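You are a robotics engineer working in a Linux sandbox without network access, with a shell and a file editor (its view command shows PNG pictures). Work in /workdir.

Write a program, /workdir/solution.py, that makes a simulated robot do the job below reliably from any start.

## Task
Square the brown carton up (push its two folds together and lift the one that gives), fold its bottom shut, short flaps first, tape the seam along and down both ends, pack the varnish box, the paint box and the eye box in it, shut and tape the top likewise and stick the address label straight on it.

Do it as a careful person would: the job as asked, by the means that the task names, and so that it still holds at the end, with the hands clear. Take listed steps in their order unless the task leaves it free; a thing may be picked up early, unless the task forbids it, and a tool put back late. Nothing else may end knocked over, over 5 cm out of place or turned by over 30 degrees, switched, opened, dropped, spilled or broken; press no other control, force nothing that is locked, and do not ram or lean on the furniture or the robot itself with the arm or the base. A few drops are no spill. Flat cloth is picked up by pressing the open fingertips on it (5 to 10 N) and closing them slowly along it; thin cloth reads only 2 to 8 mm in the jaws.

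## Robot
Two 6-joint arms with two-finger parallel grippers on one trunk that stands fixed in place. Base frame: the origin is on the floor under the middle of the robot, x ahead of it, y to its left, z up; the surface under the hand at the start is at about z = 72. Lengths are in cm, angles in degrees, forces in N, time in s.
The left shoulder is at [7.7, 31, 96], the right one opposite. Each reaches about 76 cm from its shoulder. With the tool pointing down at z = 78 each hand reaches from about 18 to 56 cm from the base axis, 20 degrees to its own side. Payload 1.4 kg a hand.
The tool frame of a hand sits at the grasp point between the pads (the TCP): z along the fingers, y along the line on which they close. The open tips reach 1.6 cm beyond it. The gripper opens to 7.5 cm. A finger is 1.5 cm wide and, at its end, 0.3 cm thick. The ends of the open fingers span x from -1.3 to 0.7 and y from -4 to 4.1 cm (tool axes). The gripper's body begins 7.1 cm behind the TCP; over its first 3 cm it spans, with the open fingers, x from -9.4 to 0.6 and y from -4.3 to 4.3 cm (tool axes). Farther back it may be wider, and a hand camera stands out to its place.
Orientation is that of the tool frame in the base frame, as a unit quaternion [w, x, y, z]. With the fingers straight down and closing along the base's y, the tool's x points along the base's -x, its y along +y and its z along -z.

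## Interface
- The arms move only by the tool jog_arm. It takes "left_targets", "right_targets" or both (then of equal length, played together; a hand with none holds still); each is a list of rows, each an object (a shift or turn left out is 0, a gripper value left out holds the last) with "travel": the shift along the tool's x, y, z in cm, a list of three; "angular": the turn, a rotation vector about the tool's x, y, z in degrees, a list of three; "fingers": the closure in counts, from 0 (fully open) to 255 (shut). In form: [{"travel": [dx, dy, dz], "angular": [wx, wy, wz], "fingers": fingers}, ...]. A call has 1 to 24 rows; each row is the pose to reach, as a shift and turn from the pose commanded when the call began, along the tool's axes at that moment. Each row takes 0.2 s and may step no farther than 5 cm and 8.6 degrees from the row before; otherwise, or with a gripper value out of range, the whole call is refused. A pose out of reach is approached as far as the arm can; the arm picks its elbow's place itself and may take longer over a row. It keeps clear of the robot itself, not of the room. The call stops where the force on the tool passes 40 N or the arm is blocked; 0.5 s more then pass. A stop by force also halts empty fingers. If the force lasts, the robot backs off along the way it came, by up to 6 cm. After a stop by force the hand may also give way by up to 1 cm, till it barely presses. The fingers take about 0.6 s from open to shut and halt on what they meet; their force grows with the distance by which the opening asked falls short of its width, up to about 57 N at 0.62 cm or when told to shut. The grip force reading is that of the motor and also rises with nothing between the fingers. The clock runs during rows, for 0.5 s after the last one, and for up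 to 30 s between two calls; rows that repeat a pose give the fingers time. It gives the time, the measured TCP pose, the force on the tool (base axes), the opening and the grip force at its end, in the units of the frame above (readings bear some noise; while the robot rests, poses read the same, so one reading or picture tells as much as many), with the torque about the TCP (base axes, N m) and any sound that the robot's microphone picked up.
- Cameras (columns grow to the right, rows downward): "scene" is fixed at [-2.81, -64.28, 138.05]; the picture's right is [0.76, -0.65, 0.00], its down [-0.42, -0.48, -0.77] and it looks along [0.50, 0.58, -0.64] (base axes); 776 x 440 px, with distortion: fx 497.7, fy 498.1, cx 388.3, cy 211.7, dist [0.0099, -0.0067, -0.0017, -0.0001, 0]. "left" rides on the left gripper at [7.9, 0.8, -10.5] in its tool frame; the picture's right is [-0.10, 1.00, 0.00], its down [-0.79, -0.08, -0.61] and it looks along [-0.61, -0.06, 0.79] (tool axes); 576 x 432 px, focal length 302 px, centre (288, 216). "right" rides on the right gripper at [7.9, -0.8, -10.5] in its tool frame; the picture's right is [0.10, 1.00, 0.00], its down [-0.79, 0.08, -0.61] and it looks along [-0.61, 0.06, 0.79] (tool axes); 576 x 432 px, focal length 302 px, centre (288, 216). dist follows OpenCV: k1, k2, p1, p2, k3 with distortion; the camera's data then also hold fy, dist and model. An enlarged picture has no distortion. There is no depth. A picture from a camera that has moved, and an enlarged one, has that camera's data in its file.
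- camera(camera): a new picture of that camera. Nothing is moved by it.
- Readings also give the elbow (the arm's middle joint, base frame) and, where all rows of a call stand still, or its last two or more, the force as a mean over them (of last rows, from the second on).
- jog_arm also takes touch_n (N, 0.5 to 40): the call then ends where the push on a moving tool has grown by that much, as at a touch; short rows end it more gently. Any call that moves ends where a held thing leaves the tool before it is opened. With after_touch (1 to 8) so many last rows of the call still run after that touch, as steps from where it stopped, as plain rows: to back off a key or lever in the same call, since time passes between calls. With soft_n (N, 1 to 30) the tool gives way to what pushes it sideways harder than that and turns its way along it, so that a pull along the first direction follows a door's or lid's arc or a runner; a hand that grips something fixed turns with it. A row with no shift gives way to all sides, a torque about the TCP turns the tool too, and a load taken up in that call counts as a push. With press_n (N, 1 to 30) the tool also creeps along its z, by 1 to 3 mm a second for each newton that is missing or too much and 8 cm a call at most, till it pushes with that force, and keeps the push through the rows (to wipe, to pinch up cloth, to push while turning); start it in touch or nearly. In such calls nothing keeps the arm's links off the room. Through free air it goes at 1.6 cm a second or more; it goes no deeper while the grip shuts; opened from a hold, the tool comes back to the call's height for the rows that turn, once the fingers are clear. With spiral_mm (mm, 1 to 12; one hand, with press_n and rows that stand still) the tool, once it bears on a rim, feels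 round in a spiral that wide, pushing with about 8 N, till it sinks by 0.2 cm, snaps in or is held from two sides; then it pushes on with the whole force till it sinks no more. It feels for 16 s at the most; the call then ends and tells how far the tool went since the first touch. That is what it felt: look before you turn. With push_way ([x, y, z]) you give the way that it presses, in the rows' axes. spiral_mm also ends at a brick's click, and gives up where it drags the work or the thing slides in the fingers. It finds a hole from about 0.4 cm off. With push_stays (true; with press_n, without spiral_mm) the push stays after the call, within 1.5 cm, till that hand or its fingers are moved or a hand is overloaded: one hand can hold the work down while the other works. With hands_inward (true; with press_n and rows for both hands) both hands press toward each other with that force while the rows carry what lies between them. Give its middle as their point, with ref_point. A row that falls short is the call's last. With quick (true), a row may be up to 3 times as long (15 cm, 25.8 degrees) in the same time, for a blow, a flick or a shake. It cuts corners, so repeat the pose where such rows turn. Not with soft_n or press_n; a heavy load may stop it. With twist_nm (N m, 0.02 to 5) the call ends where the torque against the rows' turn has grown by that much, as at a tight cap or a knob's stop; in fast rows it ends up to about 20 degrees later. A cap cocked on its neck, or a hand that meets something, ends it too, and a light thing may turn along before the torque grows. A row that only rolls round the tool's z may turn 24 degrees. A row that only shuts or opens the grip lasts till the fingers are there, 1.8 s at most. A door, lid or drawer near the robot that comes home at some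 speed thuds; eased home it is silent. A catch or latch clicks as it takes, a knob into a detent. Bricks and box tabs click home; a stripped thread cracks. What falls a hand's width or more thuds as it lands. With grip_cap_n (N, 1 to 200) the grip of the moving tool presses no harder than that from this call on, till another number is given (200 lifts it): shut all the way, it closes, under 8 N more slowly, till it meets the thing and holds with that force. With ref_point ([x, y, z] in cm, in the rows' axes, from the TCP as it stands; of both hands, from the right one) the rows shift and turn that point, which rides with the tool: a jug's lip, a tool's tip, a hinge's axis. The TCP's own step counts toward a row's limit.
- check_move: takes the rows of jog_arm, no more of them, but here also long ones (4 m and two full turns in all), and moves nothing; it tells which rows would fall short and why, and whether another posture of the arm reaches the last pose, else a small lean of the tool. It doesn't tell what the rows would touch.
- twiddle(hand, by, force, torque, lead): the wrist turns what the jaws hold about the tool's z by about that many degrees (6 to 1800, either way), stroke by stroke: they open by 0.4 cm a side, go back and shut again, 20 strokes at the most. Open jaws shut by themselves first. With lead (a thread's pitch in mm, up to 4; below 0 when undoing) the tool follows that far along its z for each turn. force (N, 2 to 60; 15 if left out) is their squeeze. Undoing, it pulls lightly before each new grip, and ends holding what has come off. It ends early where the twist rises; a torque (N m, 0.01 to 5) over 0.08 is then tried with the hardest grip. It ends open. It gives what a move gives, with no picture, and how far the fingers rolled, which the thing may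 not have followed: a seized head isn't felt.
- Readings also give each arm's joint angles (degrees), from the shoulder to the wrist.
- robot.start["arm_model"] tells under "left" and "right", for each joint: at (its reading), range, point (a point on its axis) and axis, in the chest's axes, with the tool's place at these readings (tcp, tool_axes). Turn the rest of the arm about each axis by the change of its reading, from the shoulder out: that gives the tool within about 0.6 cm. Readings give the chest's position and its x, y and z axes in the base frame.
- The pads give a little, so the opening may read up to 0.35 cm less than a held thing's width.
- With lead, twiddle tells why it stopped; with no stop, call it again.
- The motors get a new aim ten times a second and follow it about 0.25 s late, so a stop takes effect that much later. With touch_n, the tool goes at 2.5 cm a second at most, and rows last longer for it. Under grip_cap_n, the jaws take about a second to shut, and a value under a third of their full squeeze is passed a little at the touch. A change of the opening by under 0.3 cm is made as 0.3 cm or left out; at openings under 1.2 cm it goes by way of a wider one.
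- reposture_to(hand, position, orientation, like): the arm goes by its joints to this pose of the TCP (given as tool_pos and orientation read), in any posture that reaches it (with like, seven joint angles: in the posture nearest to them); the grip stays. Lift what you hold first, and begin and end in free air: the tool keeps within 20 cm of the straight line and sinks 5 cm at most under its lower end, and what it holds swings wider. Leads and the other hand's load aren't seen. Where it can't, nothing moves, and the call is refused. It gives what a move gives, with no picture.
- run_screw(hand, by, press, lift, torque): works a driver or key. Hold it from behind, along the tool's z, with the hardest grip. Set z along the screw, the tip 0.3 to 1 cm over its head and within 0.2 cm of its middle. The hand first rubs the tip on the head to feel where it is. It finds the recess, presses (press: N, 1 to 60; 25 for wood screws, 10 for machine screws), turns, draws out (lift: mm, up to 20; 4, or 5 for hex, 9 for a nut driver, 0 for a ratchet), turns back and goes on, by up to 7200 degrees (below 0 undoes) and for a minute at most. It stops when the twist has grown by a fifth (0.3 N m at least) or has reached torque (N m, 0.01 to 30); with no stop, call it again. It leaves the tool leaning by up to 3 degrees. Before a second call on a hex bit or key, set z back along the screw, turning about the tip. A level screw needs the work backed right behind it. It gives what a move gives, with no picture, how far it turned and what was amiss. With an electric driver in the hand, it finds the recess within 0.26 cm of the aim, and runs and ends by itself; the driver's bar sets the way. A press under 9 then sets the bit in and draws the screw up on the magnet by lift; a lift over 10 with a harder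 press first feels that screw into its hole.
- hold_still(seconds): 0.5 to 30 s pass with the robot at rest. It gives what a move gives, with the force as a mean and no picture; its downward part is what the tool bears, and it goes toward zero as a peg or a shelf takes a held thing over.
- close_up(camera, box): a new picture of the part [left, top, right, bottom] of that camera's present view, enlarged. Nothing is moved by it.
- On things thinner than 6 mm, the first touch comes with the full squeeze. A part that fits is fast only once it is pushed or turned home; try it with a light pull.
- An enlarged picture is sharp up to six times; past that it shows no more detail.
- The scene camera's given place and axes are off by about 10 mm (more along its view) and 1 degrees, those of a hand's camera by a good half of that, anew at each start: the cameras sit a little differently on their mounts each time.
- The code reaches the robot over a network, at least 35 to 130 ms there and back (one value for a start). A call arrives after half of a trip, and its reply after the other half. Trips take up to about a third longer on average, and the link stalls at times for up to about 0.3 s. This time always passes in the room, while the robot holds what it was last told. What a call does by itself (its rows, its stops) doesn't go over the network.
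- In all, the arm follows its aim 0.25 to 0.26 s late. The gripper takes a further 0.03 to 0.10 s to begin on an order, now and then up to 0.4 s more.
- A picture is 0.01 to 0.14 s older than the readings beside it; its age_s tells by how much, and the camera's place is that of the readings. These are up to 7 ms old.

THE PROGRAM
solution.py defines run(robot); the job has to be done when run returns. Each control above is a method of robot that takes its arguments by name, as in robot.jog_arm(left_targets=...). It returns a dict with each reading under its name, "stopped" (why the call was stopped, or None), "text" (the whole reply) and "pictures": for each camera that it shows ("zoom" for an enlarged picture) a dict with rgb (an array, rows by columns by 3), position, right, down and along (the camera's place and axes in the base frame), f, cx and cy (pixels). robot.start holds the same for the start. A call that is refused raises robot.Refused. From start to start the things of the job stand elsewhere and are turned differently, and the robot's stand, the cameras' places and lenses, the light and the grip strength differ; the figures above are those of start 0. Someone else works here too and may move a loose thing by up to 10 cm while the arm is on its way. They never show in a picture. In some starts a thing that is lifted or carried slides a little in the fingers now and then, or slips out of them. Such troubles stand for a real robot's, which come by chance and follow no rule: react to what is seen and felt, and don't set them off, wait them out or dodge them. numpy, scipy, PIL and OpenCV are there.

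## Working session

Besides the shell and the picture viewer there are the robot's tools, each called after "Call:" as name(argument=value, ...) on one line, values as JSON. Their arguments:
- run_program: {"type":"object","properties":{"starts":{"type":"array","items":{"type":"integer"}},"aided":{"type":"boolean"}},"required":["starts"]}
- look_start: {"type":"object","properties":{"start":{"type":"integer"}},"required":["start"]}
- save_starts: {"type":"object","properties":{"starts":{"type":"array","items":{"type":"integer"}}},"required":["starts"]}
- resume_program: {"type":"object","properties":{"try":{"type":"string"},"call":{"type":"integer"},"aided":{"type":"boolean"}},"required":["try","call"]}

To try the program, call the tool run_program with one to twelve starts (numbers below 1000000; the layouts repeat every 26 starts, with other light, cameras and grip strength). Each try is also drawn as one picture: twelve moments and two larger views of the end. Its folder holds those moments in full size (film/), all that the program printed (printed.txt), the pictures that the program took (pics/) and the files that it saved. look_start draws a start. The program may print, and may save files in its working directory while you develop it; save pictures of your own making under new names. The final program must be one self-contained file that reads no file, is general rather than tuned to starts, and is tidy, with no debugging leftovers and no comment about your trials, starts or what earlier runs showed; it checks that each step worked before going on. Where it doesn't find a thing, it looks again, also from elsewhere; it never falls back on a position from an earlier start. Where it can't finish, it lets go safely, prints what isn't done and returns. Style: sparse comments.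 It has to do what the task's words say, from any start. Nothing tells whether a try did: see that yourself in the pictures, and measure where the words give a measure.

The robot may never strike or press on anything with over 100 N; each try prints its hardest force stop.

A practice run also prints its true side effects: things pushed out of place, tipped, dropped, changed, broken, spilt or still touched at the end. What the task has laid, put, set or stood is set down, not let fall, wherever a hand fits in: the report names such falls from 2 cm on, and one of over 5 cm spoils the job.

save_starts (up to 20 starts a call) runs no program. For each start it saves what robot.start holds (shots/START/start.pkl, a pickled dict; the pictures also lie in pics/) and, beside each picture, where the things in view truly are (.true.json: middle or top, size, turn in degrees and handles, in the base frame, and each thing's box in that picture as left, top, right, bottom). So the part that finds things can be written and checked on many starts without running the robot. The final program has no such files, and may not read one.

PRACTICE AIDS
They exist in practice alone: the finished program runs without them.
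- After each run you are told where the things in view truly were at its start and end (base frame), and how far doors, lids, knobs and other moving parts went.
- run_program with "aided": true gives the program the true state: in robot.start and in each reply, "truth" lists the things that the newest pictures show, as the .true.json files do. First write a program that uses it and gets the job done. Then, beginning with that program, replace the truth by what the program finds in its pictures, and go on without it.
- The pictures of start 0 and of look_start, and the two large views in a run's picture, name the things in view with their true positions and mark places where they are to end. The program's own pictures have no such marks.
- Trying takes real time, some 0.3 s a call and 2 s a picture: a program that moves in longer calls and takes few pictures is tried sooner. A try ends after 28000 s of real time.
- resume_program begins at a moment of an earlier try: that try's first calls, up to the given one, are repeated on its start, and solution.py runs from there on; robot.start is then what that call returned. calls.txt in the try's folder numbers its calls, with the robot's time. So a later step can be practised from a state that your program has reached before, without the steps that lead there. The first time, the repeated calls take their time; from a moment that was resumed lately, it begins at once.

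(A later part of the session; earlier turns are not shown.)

```bash
cd /workdir && grep -h "  roll " runs/089*/out.txt runs/088*/out.txt | cut -c1-260 | head -60; cat dev.py
```

```text
  roll -12,-6:-0.1/-0.7/-0.2 -12,-3:0.2/-0.8/-0.2 -12,-1:0.1/-0.9/0.3 -12,2:-0.1/-0.8/0.2 -10,2:0.1/-0.9/0.0 13,1:-0.0/0.0/-0.0 13,-1:0.1/0.0/-0.1 12,-1:0.3/0.2/-0.2 12,-1:0.4/0.6/-0.1 12,-4:-0.1/0.6/0.2 12,-6:-0.1/0.5/-0.0 12,-6:-1.7/0.4/-1.0 16,-5:-0.1/-0.2/
  roll -12,2:0.1/-1.0/0.2 -10,2:0.1/-1.1/0.0 -9,2:0.6/-1.2/0.4 13,1:-0.1/0.0/0.0 13,-1:-0.0/0.0/-0.1 12,-1:0.3/0.2/-0.1 12,-1:0.4/0.5/-0.1 12,-4:-0.1/0.3/0.1 12,-6:-0.1/0.3/0.1 12,-6:-1.5/0.3/-0.8 16,-5:-0.0/-0.0/0.3 17,3:0.2/-0.0/0.3 trim [-0.8  0.2 -0.9]
  roll -12,-6:-0.1/-0.9/-0.2 -12,-6:-0.1/-0.8/-0.2 -12,-3:0.1/-1.0/0.1 -12,-1:0.2/-1.2/0.1 -12,2:0.1/-1.0/0.2 -10,2:-0.1/-0.9/-0.1 -9,2:0.9/-0.9/0.7 13,1:-0.2/0.1/0.0 13,-1:-0.0/0.0/-0.1 12,-1:0.4/0.7/-0.5 12,-1:0.2/1.1/-0.4 12,-4:0.1/1.0/-0.0 12,-6:0.0/1.0/0.
  roll -12,-6:-0.0/-0.8/-0.2 -12,-6:-0.1/-0.9/-0.2 -12,-3:0.0/-0.9/0.1 -12,-1:0.0/-1.0/0.0 -12,0:0.1/-1.3/-0.2 -12,2:0.1/-1.0/0.2 -10,2:0.1/-1.0/0.0 -9,2:1.5/-1.5/1.3 -4,2:-0.2/0.7/1.3 13,1:-0.3/0.0/-0.1 13,-1:-0.1/0.0/-0.1 12,-1:0.4/1.2/-1.0 12,-1:0.2/1.9/-1.
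  roll -12,2:0.4/-0.9/0.2 -10,2:0.0/-1.0/-0.0 -9,2:0.7/-0.9/0.3 13,1:-0.1/-0.0/-0.1 13,-1:0.1/0.1/-0.1 12,-1:0.6/1.1/-0.5 12,-1:0.5/1.4/-0.5 12,-4:0.2/1.3/0.1 12,-6:-0.0/1.3/0.0 12,-6:-1.9/0.9/-0.5 16,-5:-0.1/-0.1/0.6 17,3:-0.0/-0.1/0.3 trim [-0.8  0.1 -0.8]
  roll -12,-6:0.2/-1.0/-0.2 -12,-6:0.1/-1.0/-0.1 -12,-3:-0.1/-1.2/0.1 -12,-1:0.0/-1.2/-0.1 -12,0:-0.3/-0.8/0.0 -12,2:-0.0/-0.9/0.2 -10,2:-0.0/-0.8/-0.0 13,1:-0.1/0.2/-0.2 13,-1:0.1/-0.2/-0.1 12,-1:-0.0/-0.2/-0.0 12,-1:0.7/1.1/-0.3 12,-4:0.5/1.1/0.1 12,-6:0.1/1
  roll -12,-6:0.4/-0.8/0.2 -12,-6:0.2/-0.8/-0.3 -12,-3:-0.2/-0.8/-0.1 -12,-1:-0.2/-0.8/0.2 -12,2:-0.1/-0.8/0.1 -10,2:-0.0/-1.0/-0.0 13,1:-0.3/0.1/-0.2 13,-1:0.1/0.0/0.1 12,-1:0.4/0.2/-0.1 12,-1:0.4/0.5/-0.0 12,-4:0.1/0.5/0.1 12,-6:0.0/0.5/0.1 12,-6:-1.5/0.3/-0
  roll -12,-1:-0.0/-0.7/-0.2 -12,2:0.1/-0.8/0.0 -10,2:-0.0/-0.9/0.1 -9,2:0.6/-0.8/0.4 0,2:0.2/-0.8/0.5 13,1:-0.2/0.0/-0.0 13,-1:0.1/0.1/-0.0 12,-1:0.3/0.4/-0.1 12,-1:0.4/0.7/-0.1 12,-4:-0.1/0.6/-0.2 12,-6:-0.1/0.6/0.0 12,-6:-1.6/0.2/-0.7 16,-5:0.1/-0.1/0.4 17,
  roll -14,-6:-0.8/0.4/-0.7 -12,-6:0.1/-0.7/-0.1 -12,-6:-0.1/-0.7/0.0 -12,-1:-0.1/-0.7/-0.0 -12,2:0.3/-1.1/0.0 -10,2:0.1/-1.0/0.1 -9,2:0.5/-0.8/0.5 0,2:0.1/-0.7/0.5 13,1:-0.2/0.1/-0.1 13,-1:0.0/-0.0/0.0 12,-1:0.3/0.3/0.0 12,-1:0.4/0.6/-0.1 12,-4:0.0/0.5/0.0 12
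  roll -14,-6:-0.8/0.3/-0.5 -12,-6:0.1/-1.6/-0.3 -12,-6:-0.1/-1.6/-0.1 -12,-3:0.1/-1.6/-0.1 -12,-1:0.0/-1.7/0.0 -12,0:0.1/-1.2/0.4 -12,2:-0.1/-0.8/0.1 -7,2:0.5/2.1/0.6 -4,2:0.1/4.5/0.6 -2,2:-0.0/6.8/0.6 0,2:-0.6/0.7/2.2 3,2:-0.4/1.0/1.3 5,2:1.4/-3.3/2.3 7,2:1.
  roll -12,-3:0.2/-0.7/-0.1 -12,-1:0.2/-0.8/0.3 -12,2:0.1/-0.8/0.4 -10,2:-0.1/-0.8/-0.2 -9,2:0.7/-0.8/0.4 0,2:0.2/-0.7/0.5 13,1:0.1/0.2/-0.0 13,-1:0.0/0.0/-0.0 12,-1:0.4/0.4/-0.1 12,-1:0.3/0.6/-0.1 12,-4:0.1/0.6/0.2 12,-6:0.0/0.6/-0.1 12,-6:-1.8/0.3/-0.9 16,-5
  roll -14,-6:-0.5/0.8/-0.6 -12,2:0.2/-0.9/0.1 -10,2:0.1/-1.1/0.1 -9,2:0.3/-0.9/0.4 13,1:-0.3/0.0/-0.2 13,-1:0.1/0.0/0.0 12,-1:0.3/0.4/-0.1 12,-1:0.3/0.7/-0.1 12,-4:0.0/0.7/0.1 12,-6:0.1/0.6/0.0 12,-6:-1.7/0.5/-0.9 16,-5:0.5/0.0/0.9 17,3:-0.3/0.0/-0.1 trim [-0
  roll -10,2:-0.2/-0.9/0.0 -9,2:0.4/-0.8/0.6 13,1:0.1/0.1/0.1 13,-1:-0.2/0.0/-0.1 12,-1:0.0/0.5/-0.4 12,-1:0.1/0.7/-0.3 12,-4:0.1/0.7/0.1 12,-6:0.1/0.7/-0.1 12,-6:-1.5/0.2/-0.8 16,-5:0.3/-0.1/0.6 17,3:0.2/-0.2/0.4 trim [-0.9  0.1 -0.9]
  roll -12,2:0.2/-1.1/0.5 -10,2:0.1/-1.1/0.1 -9,2:0.7/-1.0/0.3 13,1:-0.4/-0.2/-0.0 13,-1:-0.1/0.1/-0.1 12,-1:0.1/0.2/-0.3 12,-1:0.1/0.5/-0.4 12,-4:0.2/0.5/0.1 12,-6:0.1/0.5/0.1 12,-6:-1.7/0.0/-1.0 16,-5:0.6/-0.2/0.8 17,3:-0.1/-0.0/0.4 trim [-1.   0.1 -0.7]
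  roll -12,-6:0.1/-0.8/-0.1 -12,-6:-0.0/-0.7/0.1 -12,-3:0.1/-0.8/0.3 -12,-1:0.1/-1.0/-0.2 -12,2:-0.0/-0.8/0.2 -10,2:-0.1/-1.1/-0.2 -9,2:0.3/-1.1/0.1 13,1:-0.1/-0.2/-0.1 13,-1:-0.2/-0.1/-0.1 12,-1:-0.2/-0.2/-0.2 12,-1:-0.2/0.1/-0.6 12,-4:-0.1/0.0/0.0 12,-6:-0.1
  roll -12,-6:-0.1/-0.7/-0.1 -12,-3:0.4/-0.8/0.3 -12,-1:0.2/-1.1/0.1 -12,2:-0.0/-0.9/-0.0 -10,2:0.1/-1.0/-0.1 -9,2:0.6/-0.9/0.6 0,2:0.3/-0.8/0.5 13,1:-0.1/0.2/0.0 13,-1:-0.1/-0.0/-0.1 12,-1:0.0/-0.0/-0.2 12,-1:0.1/0.2/-0.2 12,-4:0.1/0.2/0.0 12,-6:0.0/0.2/0.1 1
  roll -12,2:-0.0/-1.0/0.2 -10,2:0.1/-0.9/0.0 -9,2:0.7/-1.0/0.5 13,1:-0.0/0.1/0.0 13,-1:0.1/-0.0/-0.0 12,-1:0.4/0.6/-0.4 12,-1:0.3/0.8/-0.4 12,-4:0.1/0.8/0.1 12,-6:-0.1/0.8/0.1 12,-6:-1.8/0.5/-0.8 16,-5:0.4/-0.1/0.6 17,3:0.0/0.3/0.1 trim [-0.7  0.4 -0.9]
  roll -14,-6:-0.5/0.7/-0.7 -12,2:0.0/-1.1/-0.1 -10,2:-0.0/-1.1/0.0 -9,2:0.6/-1.0/0.6 13,1:-0.2/0.1/0.0 13,-1:0.1/-0.0/-0.0 12,-1:0.5/0.6/-0.3 12,-1:0.4/0.9/-0.3 12,-4:-0.2/0.8/-0.1 12,-6:-0.0/0.8/0.1 12,-6:-1.6/0.4/-0.9 16,-5:0.2/0.0/0.7 17,3:0.1/-0.1/0.4 tri
  roll -14,-6:-0.8/0.8/-0.8 -12,0:0.1/-0.8/-0.3 -12,2:0.1/-1.0/0.2 -10,2:0.0/-1.0/0.0 -9,2:1.2/-1.2/1.0 13,1:-0.1/0.2/-0.2 13,-1:-0.1/-0.2/-0.0 12,-1:0.6/1.0/-0.4 12,-1:0.2/1.2/-0.2 12,-4:0.1/1.2/0.1 12,-6:0.1/1.2/0.2 12,-6:-1.4/0.7/-0.2 16,-5:-0.5/-0.1/0.0 17
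  roll -12,-6:-0.1/-0.8/-0.2 -12,-6:-0.0/-0.8/-0.2 -12,-3:-0.0/-0.9/0.0 -12,-1:0.1/-0.9/0.1 -12,2:0.1/-0.9/-0.1 -10,2:-0.0/-0.8/0.1 -7,2:-0.1/0.8/0.2 13,1:0.0/0.1/0.1 13,-1:-0.0/-0.0/-0.1 12,-1:0.3/0.2/-0.2 12,-1:0.5/0.8/-0.2 12,-4:0.1/0.7/0.2 12,-6:-0.1/0.7/-
  roll -14,-6:-0.2/0.8/-0.6 -12,2:0.3/-1.1/0.2 -12,3:0.1/-0.7/-0.0 -10,3:0.1/0.7/0.1 -12,4:-0.1/-0.7/-0.0 trim [-0.2  0.7 -0.3]
  roll -12,-6:0.1/-0.7/-0.2 -12,-6:-0.2/-0.7/-0.2 13,1:-0.2/0.1/-0.4 13,-1:0.1/0.0/-0.2 12,-1:0.4/0.1/-0.2 12,-1:0.3/0.3/0.0 12,-4:0.1/0.2/0.2 12,-6:0.1/0.2/0.1 12,-6:-2.0/0.0/-1.0 16,-5:0.4/-0.1/0.6 17,3:-0.4/0.1/-0.0 trim [-0.2 -0.4 -0.5]
  roll -12,2:0.1/-0.9/0.1 -10,2:-0.0/-1.0/-0.1 -9,2:0.5/-0.9/0.6 13,1:0.0/0.1/-0.0 13,-1:-0.2/-0.1/-0.1 12,-1:0.4/0.5/-0.4 12,-1:0.2/0.8/-0.3 12,-4:0.0/0.8/0.0 12,-6:-0.0/0.8/0.0 12,-6:-1.6/0.4/-0.7 16,-5:0.4/-0.2/0.8 17,3:-0.1/-0.0/0.3 trim [-0.4  0.3 -0.3]
  roll -14,-6:0.3/-0.9/0.3 -10,2:0.1/-0.8/-0.1 -9,2:0.7/-0.7/0.4 13,1:-0.3/-0.1/-0.4 13,-1:0.0/-0.1/-0.2 12,-1:0.5/0.6/-0.3 12,-1:0.5/0.9/-0.1 12,-4:0.4/0.9/-0.0 12,-6:0.3/0.8/0.2 12,-6:-2.2/0.5/-0.9 16,-5:0.2/-0.2/0.7 17,3:-0.5/0.2/-0.1 trim [-0.1 -0.9 -1. ]
  roll -12,-6:0.1/-0.9/-0.3 -12,-6:0.0/-0.9/-0.1 -12,-3:0.1/-1.0/-0.0 -12,-1:0.0/-1.0/0.1 -12,2:0.0/-0.8/0.1 -10,2:-0.3/1.1/0.1 -9,2:1.8/2.3/2.8 -7,2:1.1/4.3/3.4 -4,2:0.2/6.5/2.9 -2,2:-0.0/8.6/2.4 0,2:1.7/-2.3/3.8 3,2:1.8/-0.1/4.0 5,2:1.9/1.9/3.5 7,2:2.2/2.3/2
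  roll -12,2:0.1/-0.8/0.0 -10,2:0.1/-0.8/0.4 -7,2:-0.0/0.8/0.5 0,2:0.1/-0.9/0.6 13,1:-0.0/0.3/-0.0 13,-1:-0.1/0.0/-0.0 12,-1:0.6/1.0/-0.6 12,-1:0.5/1.3/-0.3 12,-4:0.1/1.2/0.0 12,-6:0.1/1.2/0.0 12,-6:-1.9/0.8/-0.5 16,-5:-0.1/-0.1/0.8 17,3:0.0/-0.0/0.4 trim [-0.
  roll -12,-6:-0.1/-0.8/-0.2 -12,-6:-0.1/-0.8/-0.2 -12,-3:0.1/-0.8/0.2 -12,-1:0.1/-0.9/0.1 -12,2:0.3/-0.9/-0.0 -10,2:0.0/-0.8/0.2 -7,2:-0.1/0.9/0.2 0,2:0.2/-0.7/0.2 13,1:0.0/0.0/0.1 13,-1:-0.2/-0.1/-0.1 12,-1:0.1/0.2/-0.1 12,-1:0.1/0.5/-0.2 12,-4:0.0/0.5/-0.2 
  roll -14,-6:-0.7/0.8/-0.8 -12,-6:0.0/-1.0/-0.2 -12,-6:0.0/-0.9/-0.2 -12,-3:-0.0/-1.0/0.2 -12,-1:-0.1/-1.1/-0.0 -10,2:0.3/-1.1/0.5 -7,2:-0.1/1.0/0.4 13,1:-0.0/0.0/-0.1 13,-1:0.1/0.1/0.1 12,-1:0.1/0.5/-0.3 12,-1:0.2/1.2/-0.5 12,-4:0.2/1.2/-0.1 12,-6:-0.0/1.2/0
  roll -14,-6:-0.2/0.9/-0.6 -12,2:-0.0/-0.9/-0.1 -10,2:0.2/-0.8/0.4 -7,2:-0.2/1.1/0.2 13,1:-0.2/-0.1/-0.1 13,-1:0.1/0.0/-0.0 12,-1:0.1/0.0/-0.0 12,-1:0.0/0.3/-0.2 12,-4:-0.0/0.3/-0.2 12,-6:-0.0/0.3/-0.1 12,-6:-1.6/-0.1/-0.9 16,-5:0.9/-0.2/1.1 17,3:-0.1/-0.1/-0
  roll -12,-6:-0.3/-0.9/-0.4 -12,-6:-0.2/-0.9/-0.3 -12,-3:0.4/-0.9/0.3 -12,-1:0.3/-0.9/0.1 -12,0:0.2/-0.7/0.2 -12,2:-0.2/-1.0/0.2 -10,2:0.2/-0.9/0.4 -9,2:0.7/-0.5/0.8 -7,2:-0.0/0.8/0.8 13,1:-0.1/0.2/-0.1 13,-1:-0.0/0.0/-0.0 12,-1:0.3/0.5/-0.2 12,-1:0.3/0.8/-0.
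  roll -12,-6:0.0/-0.8/-0.2 -12,-6:-0.0/-0.8/-0.0 -12,-3:0.1/-0.8/0.3 -12,-1:-0.0/-0.8/0.2 -12,2:0.1/-1.1/0.1 -10,2:0.2/-1.1/0.5 -7,2:-0.0/0.8/0.6 13,1:-0.3/-0.0/-0.2 13,-1:0.2/0.1/-0.0 12,-1:0.3/0.4/-0.1 12,-1:0.3/0.7/-0.2 12,-4:0.1/0.7/-0.2 12,-6:-0.0/0.7/0.
  roll -12,-6:0.0/-0.8/-0.1 -12,-6:0.0/-0.8/-0.1 -12,-3:-0.0/-0.8/-0.0 -12,-1:-0.0/-0.9/0.0 -10,2:0.3/-1.1/0.5 -7,2:-0.0/0.9/0.6 0,2:0.1/-0.8/0.6 13,1:0.2/0.1/-0.0 13,-1:-0.1/-0.0/-0.0 12,-1:0.4/0.7/-0.4 12,-1:0.4/0.9/-0.1 12,-4:0.1/0.8/0.2 12,-6:0.1/0.8/-0.1 
  roll -12,-1:-0.0/-0.7/0.0 -12,2:0.1/-1.0/0.1 -10,2:0.4/-1.1/0.5 -7,2:-0.1/0.8/0.5 0,2:0.1/-0.8/0.5 13,1:0.1/0.2/0.1 13,-1:-0.1/-0.2/-0.1 12,-1:0.3/0.5/-0.3 12,-1:0.6/0.7/-0.1 12,-4:-0.1/0.7/0.0 12,-6:-0.1/0.7/-0.1 12,-6:-1.8/0.5/-0.7 16,-5:0.2/-0.1/0.5 17,3:
  roll -12,-6:-0.0/-0.7/-0.3 -12,-6:-0.0/-0.7/-0.3 -12,-3:-0.0/-0.8/0.1 -12,-1:0.0/-0.9/0.0 -12,0:0.2/-1.0/0.2 -10,2:0.3/-0.8/0.6 13,1:-0.2/0.3/-0.3 13,-1:-0.2/-0.0/-0.2 12,-1:0.4/0.6/-0.4 12,-1:0.3/0.8/-0.3 12,-4:0.2/0.7/0.2 12,-6:0.0/0.8/0.0 12,-6:-1.2/0.2/-
  roll -14,-6:-0.2/0.9/-0.8 -12,2:0.2/-1.1/0.1 -10,2:0.3/-1.2/0.5 -7,2:-0.1/0.9/0.4 -4,2:-0.3/0.8/0.5 13,1:-0.1/0.1/-0.1 13,-1:0.1/0.0/-0.0 12,-1:0.3/0.4/-0.1 12,-1:0.5/0.6/-0.2 12,-4:0.0/0.5/0.1 12,-6:-0.2/0.5/0.0 12,-6:-1.4/0.3/-0.6 16,-5:-0.0/-0.1/0.4 17,3:
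  roll -12,-6:0.1/-1.0/-0.1 -12,-6:0.1/-1.0/-0.1 -12,-3:0.0/-1.2/-0.2 -12,-1:-0.1/-1.3/0.3 -12,0:-0.1/-0.9/-0.1 -12,2:0.0/-1.0/0.3 -10,2:0.3/-1.0/0.5 -7,2:0.0/0.8/0.7 13,1:-0.2/0.2/-0.1 13,-1:0.1/-0.0/-0.1 12,-1:0.1/0.2/-0.1 12,-1:0.3/0.9/-0.3 12,-4:0.3/0.9/0.
  roll -12,-6:0.1/-0.8/-0.1 -12,-6:0.2/-0.8/0.2 -12,-3:0.1/-0.8/0.0 -12,-1:0.1/-0.8/-0.1 -12,2:0.0/-0.9/0.1 -10,2:0.3/-1.2/0.5 -7,2:-0.1/0.9/0.5 13,1:-0.2/-0.1/0.1 13,-1:0.2/0.2/0.0 12,-1:0.5/0.3/-0.1 12,-1:0.5/0.5/-0.2 12,-4:-0.1/0.4/0.1 12,-6:-0.0/0.4/-0.1 1
  roll -12,-6:-0.0/-0.9/-0.4 -12,-6:-0.0/-0.9/-0.4 -12,-3:0.1/-0.9/0.4 -12,-1:0.1/-1.0/0.1 -12,2:0.1/-0.8/0.6 -10,2:0.1/-0.8/0.2 -7,2:0.0/0.8/0.4 0,2:0.2/-0.7/0.4 13,1:-0.0/0.1/-0.1 13,-1:-0.1/-0.1/-0.0 12,-1:0.1/0.2/-0.2 12,-1:0.2/0.5/-0.2 12,-4:-0.1/0.4/0.1 
  roll -12,-6:0.0/-0.7/-0.3 -12,-6:-0.0/-0.7/-0.1 -12,-3:-0.0/-0.7/0.1 -12,-1:0.0/-0.7/0.0 -12,2:0.2/-0.8/0.3 -10,2:0.3/-1.0/0.5 -7,2:-0.1/1.0/0.3 -4,2:-0.3/0.7/0.3 13,1:-0.5/-0.2/-0.2 13,-1:0.2/0.1/-0.0 12,-1:0.2/0.2/-0.1 12,-1:0.3/0.5/-0.2 12,-4:-0.1/0.4/0.2
  roll -12,-6:-0.0/-1.0/-0.4 -12,-6:-0.0/-0.9/-0.4 -12,-3:0.1/-1.0/0.1 -12,-1:0.1/-1.1/0.2 -12,2:0.0/-0.9/0.3 -10,2:0.4/-1.0/0.4 -7,2:-0.1/0.8/0.4 13,1:-0.1/-0.1/-0.0 13,-1:0.2/0.1/-0.0 12,-1:0.2/0.1/-0.1 12,-1:0.5/1.0/-0.3 12,-4:0.1/0.9/-0.0 12,-6:0.0/0.9/-0.
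  roll -12,-1:-0.0/-0.7/-0.1 -12,2:0.0/-0.9/0.1 -10,2:0.4/-1.0/0.6 13,1:-0.2/0.1/0.0 13,-1:-0.1/-0.1/-0.1 12,-1:0.3/0.3/-0.2 12,-1:0.3/0.6/-0.2 12,-4:0.1/0.6/0.2 12,-6:0.0/0.5/0.1 12,-6:-1.6/0.2/-0.7 16,-5:0.1/-0.1/0.4 17,3:0.2/0.2/0.2 trim [-0.8  0.1 -0.8]
  roll -12,-6:0.4/-1.0/0.1 -12,-6:-0.1/-1.0/-0.1 -12,-3:-0.1/-1.1/-0.1 -12,-1:-0.0/-1.1/-0.0 -12,2:-0.1/-0.8/0.1 -10,2:0.3/-0.8/0.4 9,2:-0.0/0.7/0.1 13,1:-0.1/0.2/-0.4 13,-1:0.0/-0.0/-0.1 12,-1:0.3/0.1/-0.2 12,-1:0.6/0.8/-0.2 12,-4:0.3/0.7/0.2 12,-6:0.2/0.7/0.
  roll -12,-6:-0.1/-1.0/-0.4 -12,-6:-0.1/-1.0/-0.1 -12,-3:0.0/-1.0/0.1 -12,-1:0.1/-1.1/0.0 -12,2:0.0/-0.9/0.2 -10,2:0.3/-1.1/0.4 -7,2:-0.1/1.1/0.3 -4,2:-0.5/0.9/0.3 0,2:0.1/-0.8/0.3 13,1:0.2/0.0/-0.0 13,-1:-0.0/0.1/-0.1 12,-1:0.3/0.3/-0.3 12,-1:0.4/0.6/-0.1 12
  roll -12,-6:-0.0/-0.9/-0.2 -12,-6:0.0/-0.8/-0.2 -12,-3:-0.0/-0.8/0.2 -12,-1:-0.0/-0.9/0.1 -12,2:0.2/-1.1/0.1 -10,2:0.3/-1.2/0.4 -7,2:-0.2/0.8/0.4 -4,2:-0.3/0.8/0.4 13,1:-0.1/0.1/-0.1 13,-1:0.2/0.2/-0.1 12,-1:0.4/0.2/-0.2 12,-1:0.2/0.5/-0.3 12,-4:0.0/0.5/0.2 


# ---- development only
import pickle, time, traceback, dataclasses
np.set_printoptions(precision=2, suppress=True, linewidth=190)
DRY = globals().get("DRY", False)
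G = dict(n=0, truth={}, gauge=pose(), mem={}, clock=0)


def print(*a):
    with open('out.txt', 'a') as f:
        f.write(' '.join(str(x) for x in a) + '\n')


def patch(cls):
    def deco(f):
        old = getattr(cls, f.__name__)
        setattr(cls, f.__name__, lambda s, *a, **k: f(s, old, *a, **k))
    return deco


def state_of(g):
    arms = {h: {k: (v.name if k == 'held' and v else v) for k, v in vars(a).items()} for h, a in g.arms.items()}
    plain = {k: v for k, v in vars(g).items() if k in ('mounts', 'greys', 'edge', 'side', 'fold_place', 'pinched', 'label_at', 'overhead')}
    return dict(G={k: G[k] for k in ('n', 'gauge', 'mem', 'clock')}, errors=dict(ERRORS), arms=arms, plain=plain, things={n: t.at for n, t in g.things.items()},
                extra={n: {k: getattr(t, k) for k in ('home', 'taken_from', 'inside')} for n, t in g.things.items()}, carton=g.carton and dataclasses.asdict(g.carton))


def restore(g, st):
    g.side = 35
    G.update(st['G']); ERRORS.update(st['errors']); vars(g).update(st['plain'])
    for h, a in st['arms'].items():
        vars(g.arms[h]).update(a, held=g.things.get(a['held']))
    for n, at in st['things'].items():
        g.things[n].at = at
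        vars(g.things[n]).update(st.get('extra', {}).get(n, {}))
    g.carton = st['carton'] and Carton(**st['carton'])


def note(g, cam=None, stage=None):
    if DRY:
        return
    r = {k: v for k, v in G['last'].items() if k not in ('pictures', 'text')} if cam else {}
    pics = {c: {k: v for k, v in p.items() if k != 'rgb'} for c, p in G['last'].get('pictures', {}).items()} if cam else {}
    with open('log.pkl', 'ab') as f:
        pickle.dump(dict(state_of(g), n=G['n'], r=r, pics=pics, cam=cam, stage=stage), f)


@patch(Rig)
def call(g, old, name, **k):
    r = G['last'] = old(g, name, **k)
    G['n'] += 1
    G['clock'] = r.get('clock', G['clock'])
    if r.get('truth'):
        G['now'] = {t['name'].replace('brown carton ', ''): t for t in r['truth']}
        G['truth'].update(G['now'])
    short = [v for k, v in r.items() if 'out of reach' in k]
    if r.get('stopped') or short:
        print('STOP', G['n'], (r['stopped'] or short[0])[:130], [f.name for f in traceback.extract_stack() if f.name not in ('<lambda>', 'call', 'follow')][-4:])
    if name in ('camera', 'close_up'):
        note(g, k['camera'])
    return r


_best = best_path


def best_path(paths, *a, **k):
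    i, score = _best(paths, *a, **k)
    if paths and score > (12 if DRY else 12) and traceback.extract_stack()[-2].name != 'plan_peeling':
        print('  score %.0f' % score, list(paths), [f.name for f in traceback.extract_stack() if f.name not in ('<lambda>', 'choose', 'best_path')][-2:],
              *[int(inverse(h, p[i])[1].min()) for h, p in paths.items()], *[clearance(h, inverse(h, p[i])[0], *a[1:5]).round(1) for h, p in paths.items()],
              *['z', next(iter(paths.values()))[i][0, :3, 2], 'x', next(iter(paths.values()))[i][0, :3, 0]] * DRY)
    return i, score


@patch(Rig)
def travel(g, old, hand, *a, **k):
    try:
        old(g, hand, *a, **k)
    finally:
        if g.lack > 0.8:
            print('  lack %.1f' % g.lack, hand, [f.name for f in traceback.extract_stack() if f.name not in ('<lambda>', 'travel')][-3:])


def show(g, tag='', hands=HANDS):
    for h in hands:
        a = g.arms[h]
        print('   ', G['n'], tag, h[0], a.tip, 'err', a.tip - apply(a.aim, a.point), 'felt', a.felt().round(1), 'gap', a.gap)


def true_frames():
    T, o = G['truth'], {}
    for n, k, d in (('leaflet', 'leaflet', 90), ('label feeder', 'address label', 90), ('tape gun', 'red tape gun', 0), *[(b, b, 0) for b in BOXES]):
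        if k in T:
            o[n] = flat(*T[k]['centre'][:2], T[k]['yaw'] + d) @ pose(vec(2.6 * (n == 'label feeder'), 0, 0))
    if 'inside' in T:
        o['flat carton'] = flat(*T['inside']['top'][:2], T['inside']['yaw'] + 90) @ pose(vec(4.5, -7.5, 0))
    return o


def true_carton():
    """Text on the carton's true state, in the program's frame."""
    t = G.get('now', {})
    th = next((t[k]['now'] for k in ('right wall', 'left wall') if k in t), 180 - t['back wall']['now'] if 'back wall' in t else 90)
    d, n = vec(0, -cos(th), sin(th)) * 15, vec(0, sin(th), cos(th)) * 0.175
    mid = dict(front=vec(0, 0, 0.175), left=vec(0, 10.5, 0.35) + d / 2 + n, right=vec(0, -10.5, 0.35) + d / 2 - n, back=vec(0, 0, 0.525) + d)
    P = [(vec(-4.5, 0, 7.8), t['inside']['top'])] if 'inside' in t else []
    for w, m in mid.items():
        k = 'brown carton' if w == 'front' else w + ' wall'
        if k in t:
            P.append((m, t[k]['centre']))
        for e, s in (('bottom', -1), ('top', 1)):
            if f'{w} {e} flap' in t:
                P.append((m + X * s * (5.1 if w in ('front', 'back') else 4.7), t[f'{w} {e} flap']['pivot']))
    if len(P) < 3:
        return None, 'unseen'
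    A, B = np.array([p[0] for p in P]), np.array([p[1] for p in P], float)
    R = Rotation.align_vectors(B - B.mean(0), A - A.mean(0))[0].as_matrix()
    K = G['gauge'] @ pose(B.mean(0) - R @ A.mean(0), R)
    C = apply(K, d / 2 + 0.35 * Z)
    return pose(C, K[:3, :3]), '(%.1f %.1f z%.1f) yaw %.1f skew %.1f up %.2f ' % (*C, heading(K[:3, 1]) - 90, th - 90, K[2, 0]) + ' '.join(sorted(
        '%s%s=%.0f' % (n.split()[-2][0].upper(), n[0], v['now']) for n, v in t.items() if 'flap' in n and abs(v['now']) > 2.5))


def tell(g, tag, cam='scene'):
    """A picture for the truth's sake."""
    if not DRY and G['truth']:
        g.call('camera', camera=cam)
        print('   ', G['n'], tag, true_carton()[1])


def text(c):
    return '(%.1f %.1f) yaw %.1f skew %.1f n%.0f f%.0f l%.0f r%.0f' % (c.x, c.y, c.yaw, c.skew, c.near, c.far, c.left, c.right)


@patch(Carton)
def fitted(c, old, *a, **k):
    if DRY:
        return c, 1, 999
    t0 = time.process_time()
    new, like, area = old(c, *a, **k)
    print(G['n'], 'SEEN', text(new), 'like %.2f/%.0f' % (like, area * like), '| TRUE', true_carton()[1] if G['truth'] else '')
    return new, like, area


@patch(Thing)
def match(t, old, *a, **k):
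    if DRY:
        if t.name in BOXES and t.at is None:
            t.at = G['g'].carton.at @ G['goal']
        return t.at is not None
    ok = old(t, *a, **k)
    true = true_frames().get(t.name)
    if not G['mem'].get('surveyed'):
        G['mem'].setdefault('q', []).append('%s%s%.2f' % (t.name[:2], '+-'[not ok], t.quality[1]))
        return ok
    err = '' if true is None or not ok else inv(G['gauge'] @ true) @ t.at
    print(G['n'], 'seen', t.name, ok, np.round(t.quality, 2), '' if isinstance(err, str) else 'err %.1f %.1f yaw %.1f' % (*err[:2, 3], wrap(heading(err[:3, 0]), 180)))
    return ok


@patch(World)
def survey(g, old):
    old(g)
    G['mem']['surveyed'] = True
    true = true_frames()
    names = [n for n in true if n != 'leaflet']
    if names:
        A, B = np.array([true[n][:3, 3] for n in names]), np.array([g.things[n].at[:3, 3] for n in names])
        a, b = A - A.mean(0), B - B.mean(0)
        R = rot(Z, angle(np.cross(a, b)[:, 2].sum(), (a * b).sum()))
        G['gauge'] = pose(B.mean(0) - R @ A.mean(0), R)
    print(*G['mem'].get('q', []))
    print('edge', g.edge, g.side, *['%s(%.0f,%.0f,%.0f)' % (n[:4], *t.at[:2, 3], heading(t.at[:3, 0])) +
                            ('e%.1f' % apart(G['gauge'] @ true[n], t.at)[0] if n in true else '') for n, t in g.things.items()])


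for _cls, _name in [(Mover, 'carry'), (Mover, 'pick'), (Mover, 'release'), (Mover, 'slide'), (Folder, 'open_flat'), (Folder, 'fold'), (Folder, 'trap_short_flaps'), (World, 'search')]:
    def _wrap(old=getattr(_cls, _name), name=_name):
        def f(g, *a, **k):
            print(G['n'], '>', name, *[text(x) if isinstance(x, Carton) else x.name if isinstance(x, Thing) else x[:2, 3].round(1) if np.shape(x) == (4, 4) else x
                                      for x in a if np.ndim(x) == 0 or np.shape(x) == (4, 4)])
            return old(g, *a, **k)
        return f
    setattr(_cls, _name, _wrap())


@patch(Folder)
def plan_fold(g, old, *a, **k):
    track, flank = old(g, *a, **k)
    if len(a) > 5:
        print('  flank %.0f' % flank, apply(inv(g.carton.rim), apply(track(0), END)), track(0)[:3, 2], clearance('left', inverse('left', np.array([track(0), track(50)]))[0], 0, a[5]))
    return track, flank


def staged(cls, stages):
    def run(robot):
        if STATE and 'scene' not in robot.start.get('pictures', {}):
            robot.start['pictures'] = dict(scene=dict(position=(0, 60, 138)))
        g = G['g'] = cls(robot)
        G['truth'] = {t['name'].replace('brown carton ', ''): t for t in robot.start.get('truth') or []}
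        first = 0
        if STATE:
            st = pickle.loads(bytes.fromhex(STATE))
            restore(g, st)
            first = [n for n, _ in stages].index(st['stage'])
        try:
            for name, step in stages[first:]:
                print('==', name, 'call', G['n'], 't', G['clock'])
                note(g, stage=name)
                step(g)
            print('== end call', G['n'], 't', G['clock'])
            note(g, stage='end')
        except Exception as e:
            print('HALT' if isinstance(e, Halt) else 'CRASH', repr(e), [(f.name, f.lineno) for f in traceback.extract_tb(e.__traceback__) if f.name not in ('<lambda>', 'f')][1:])
    return run
```

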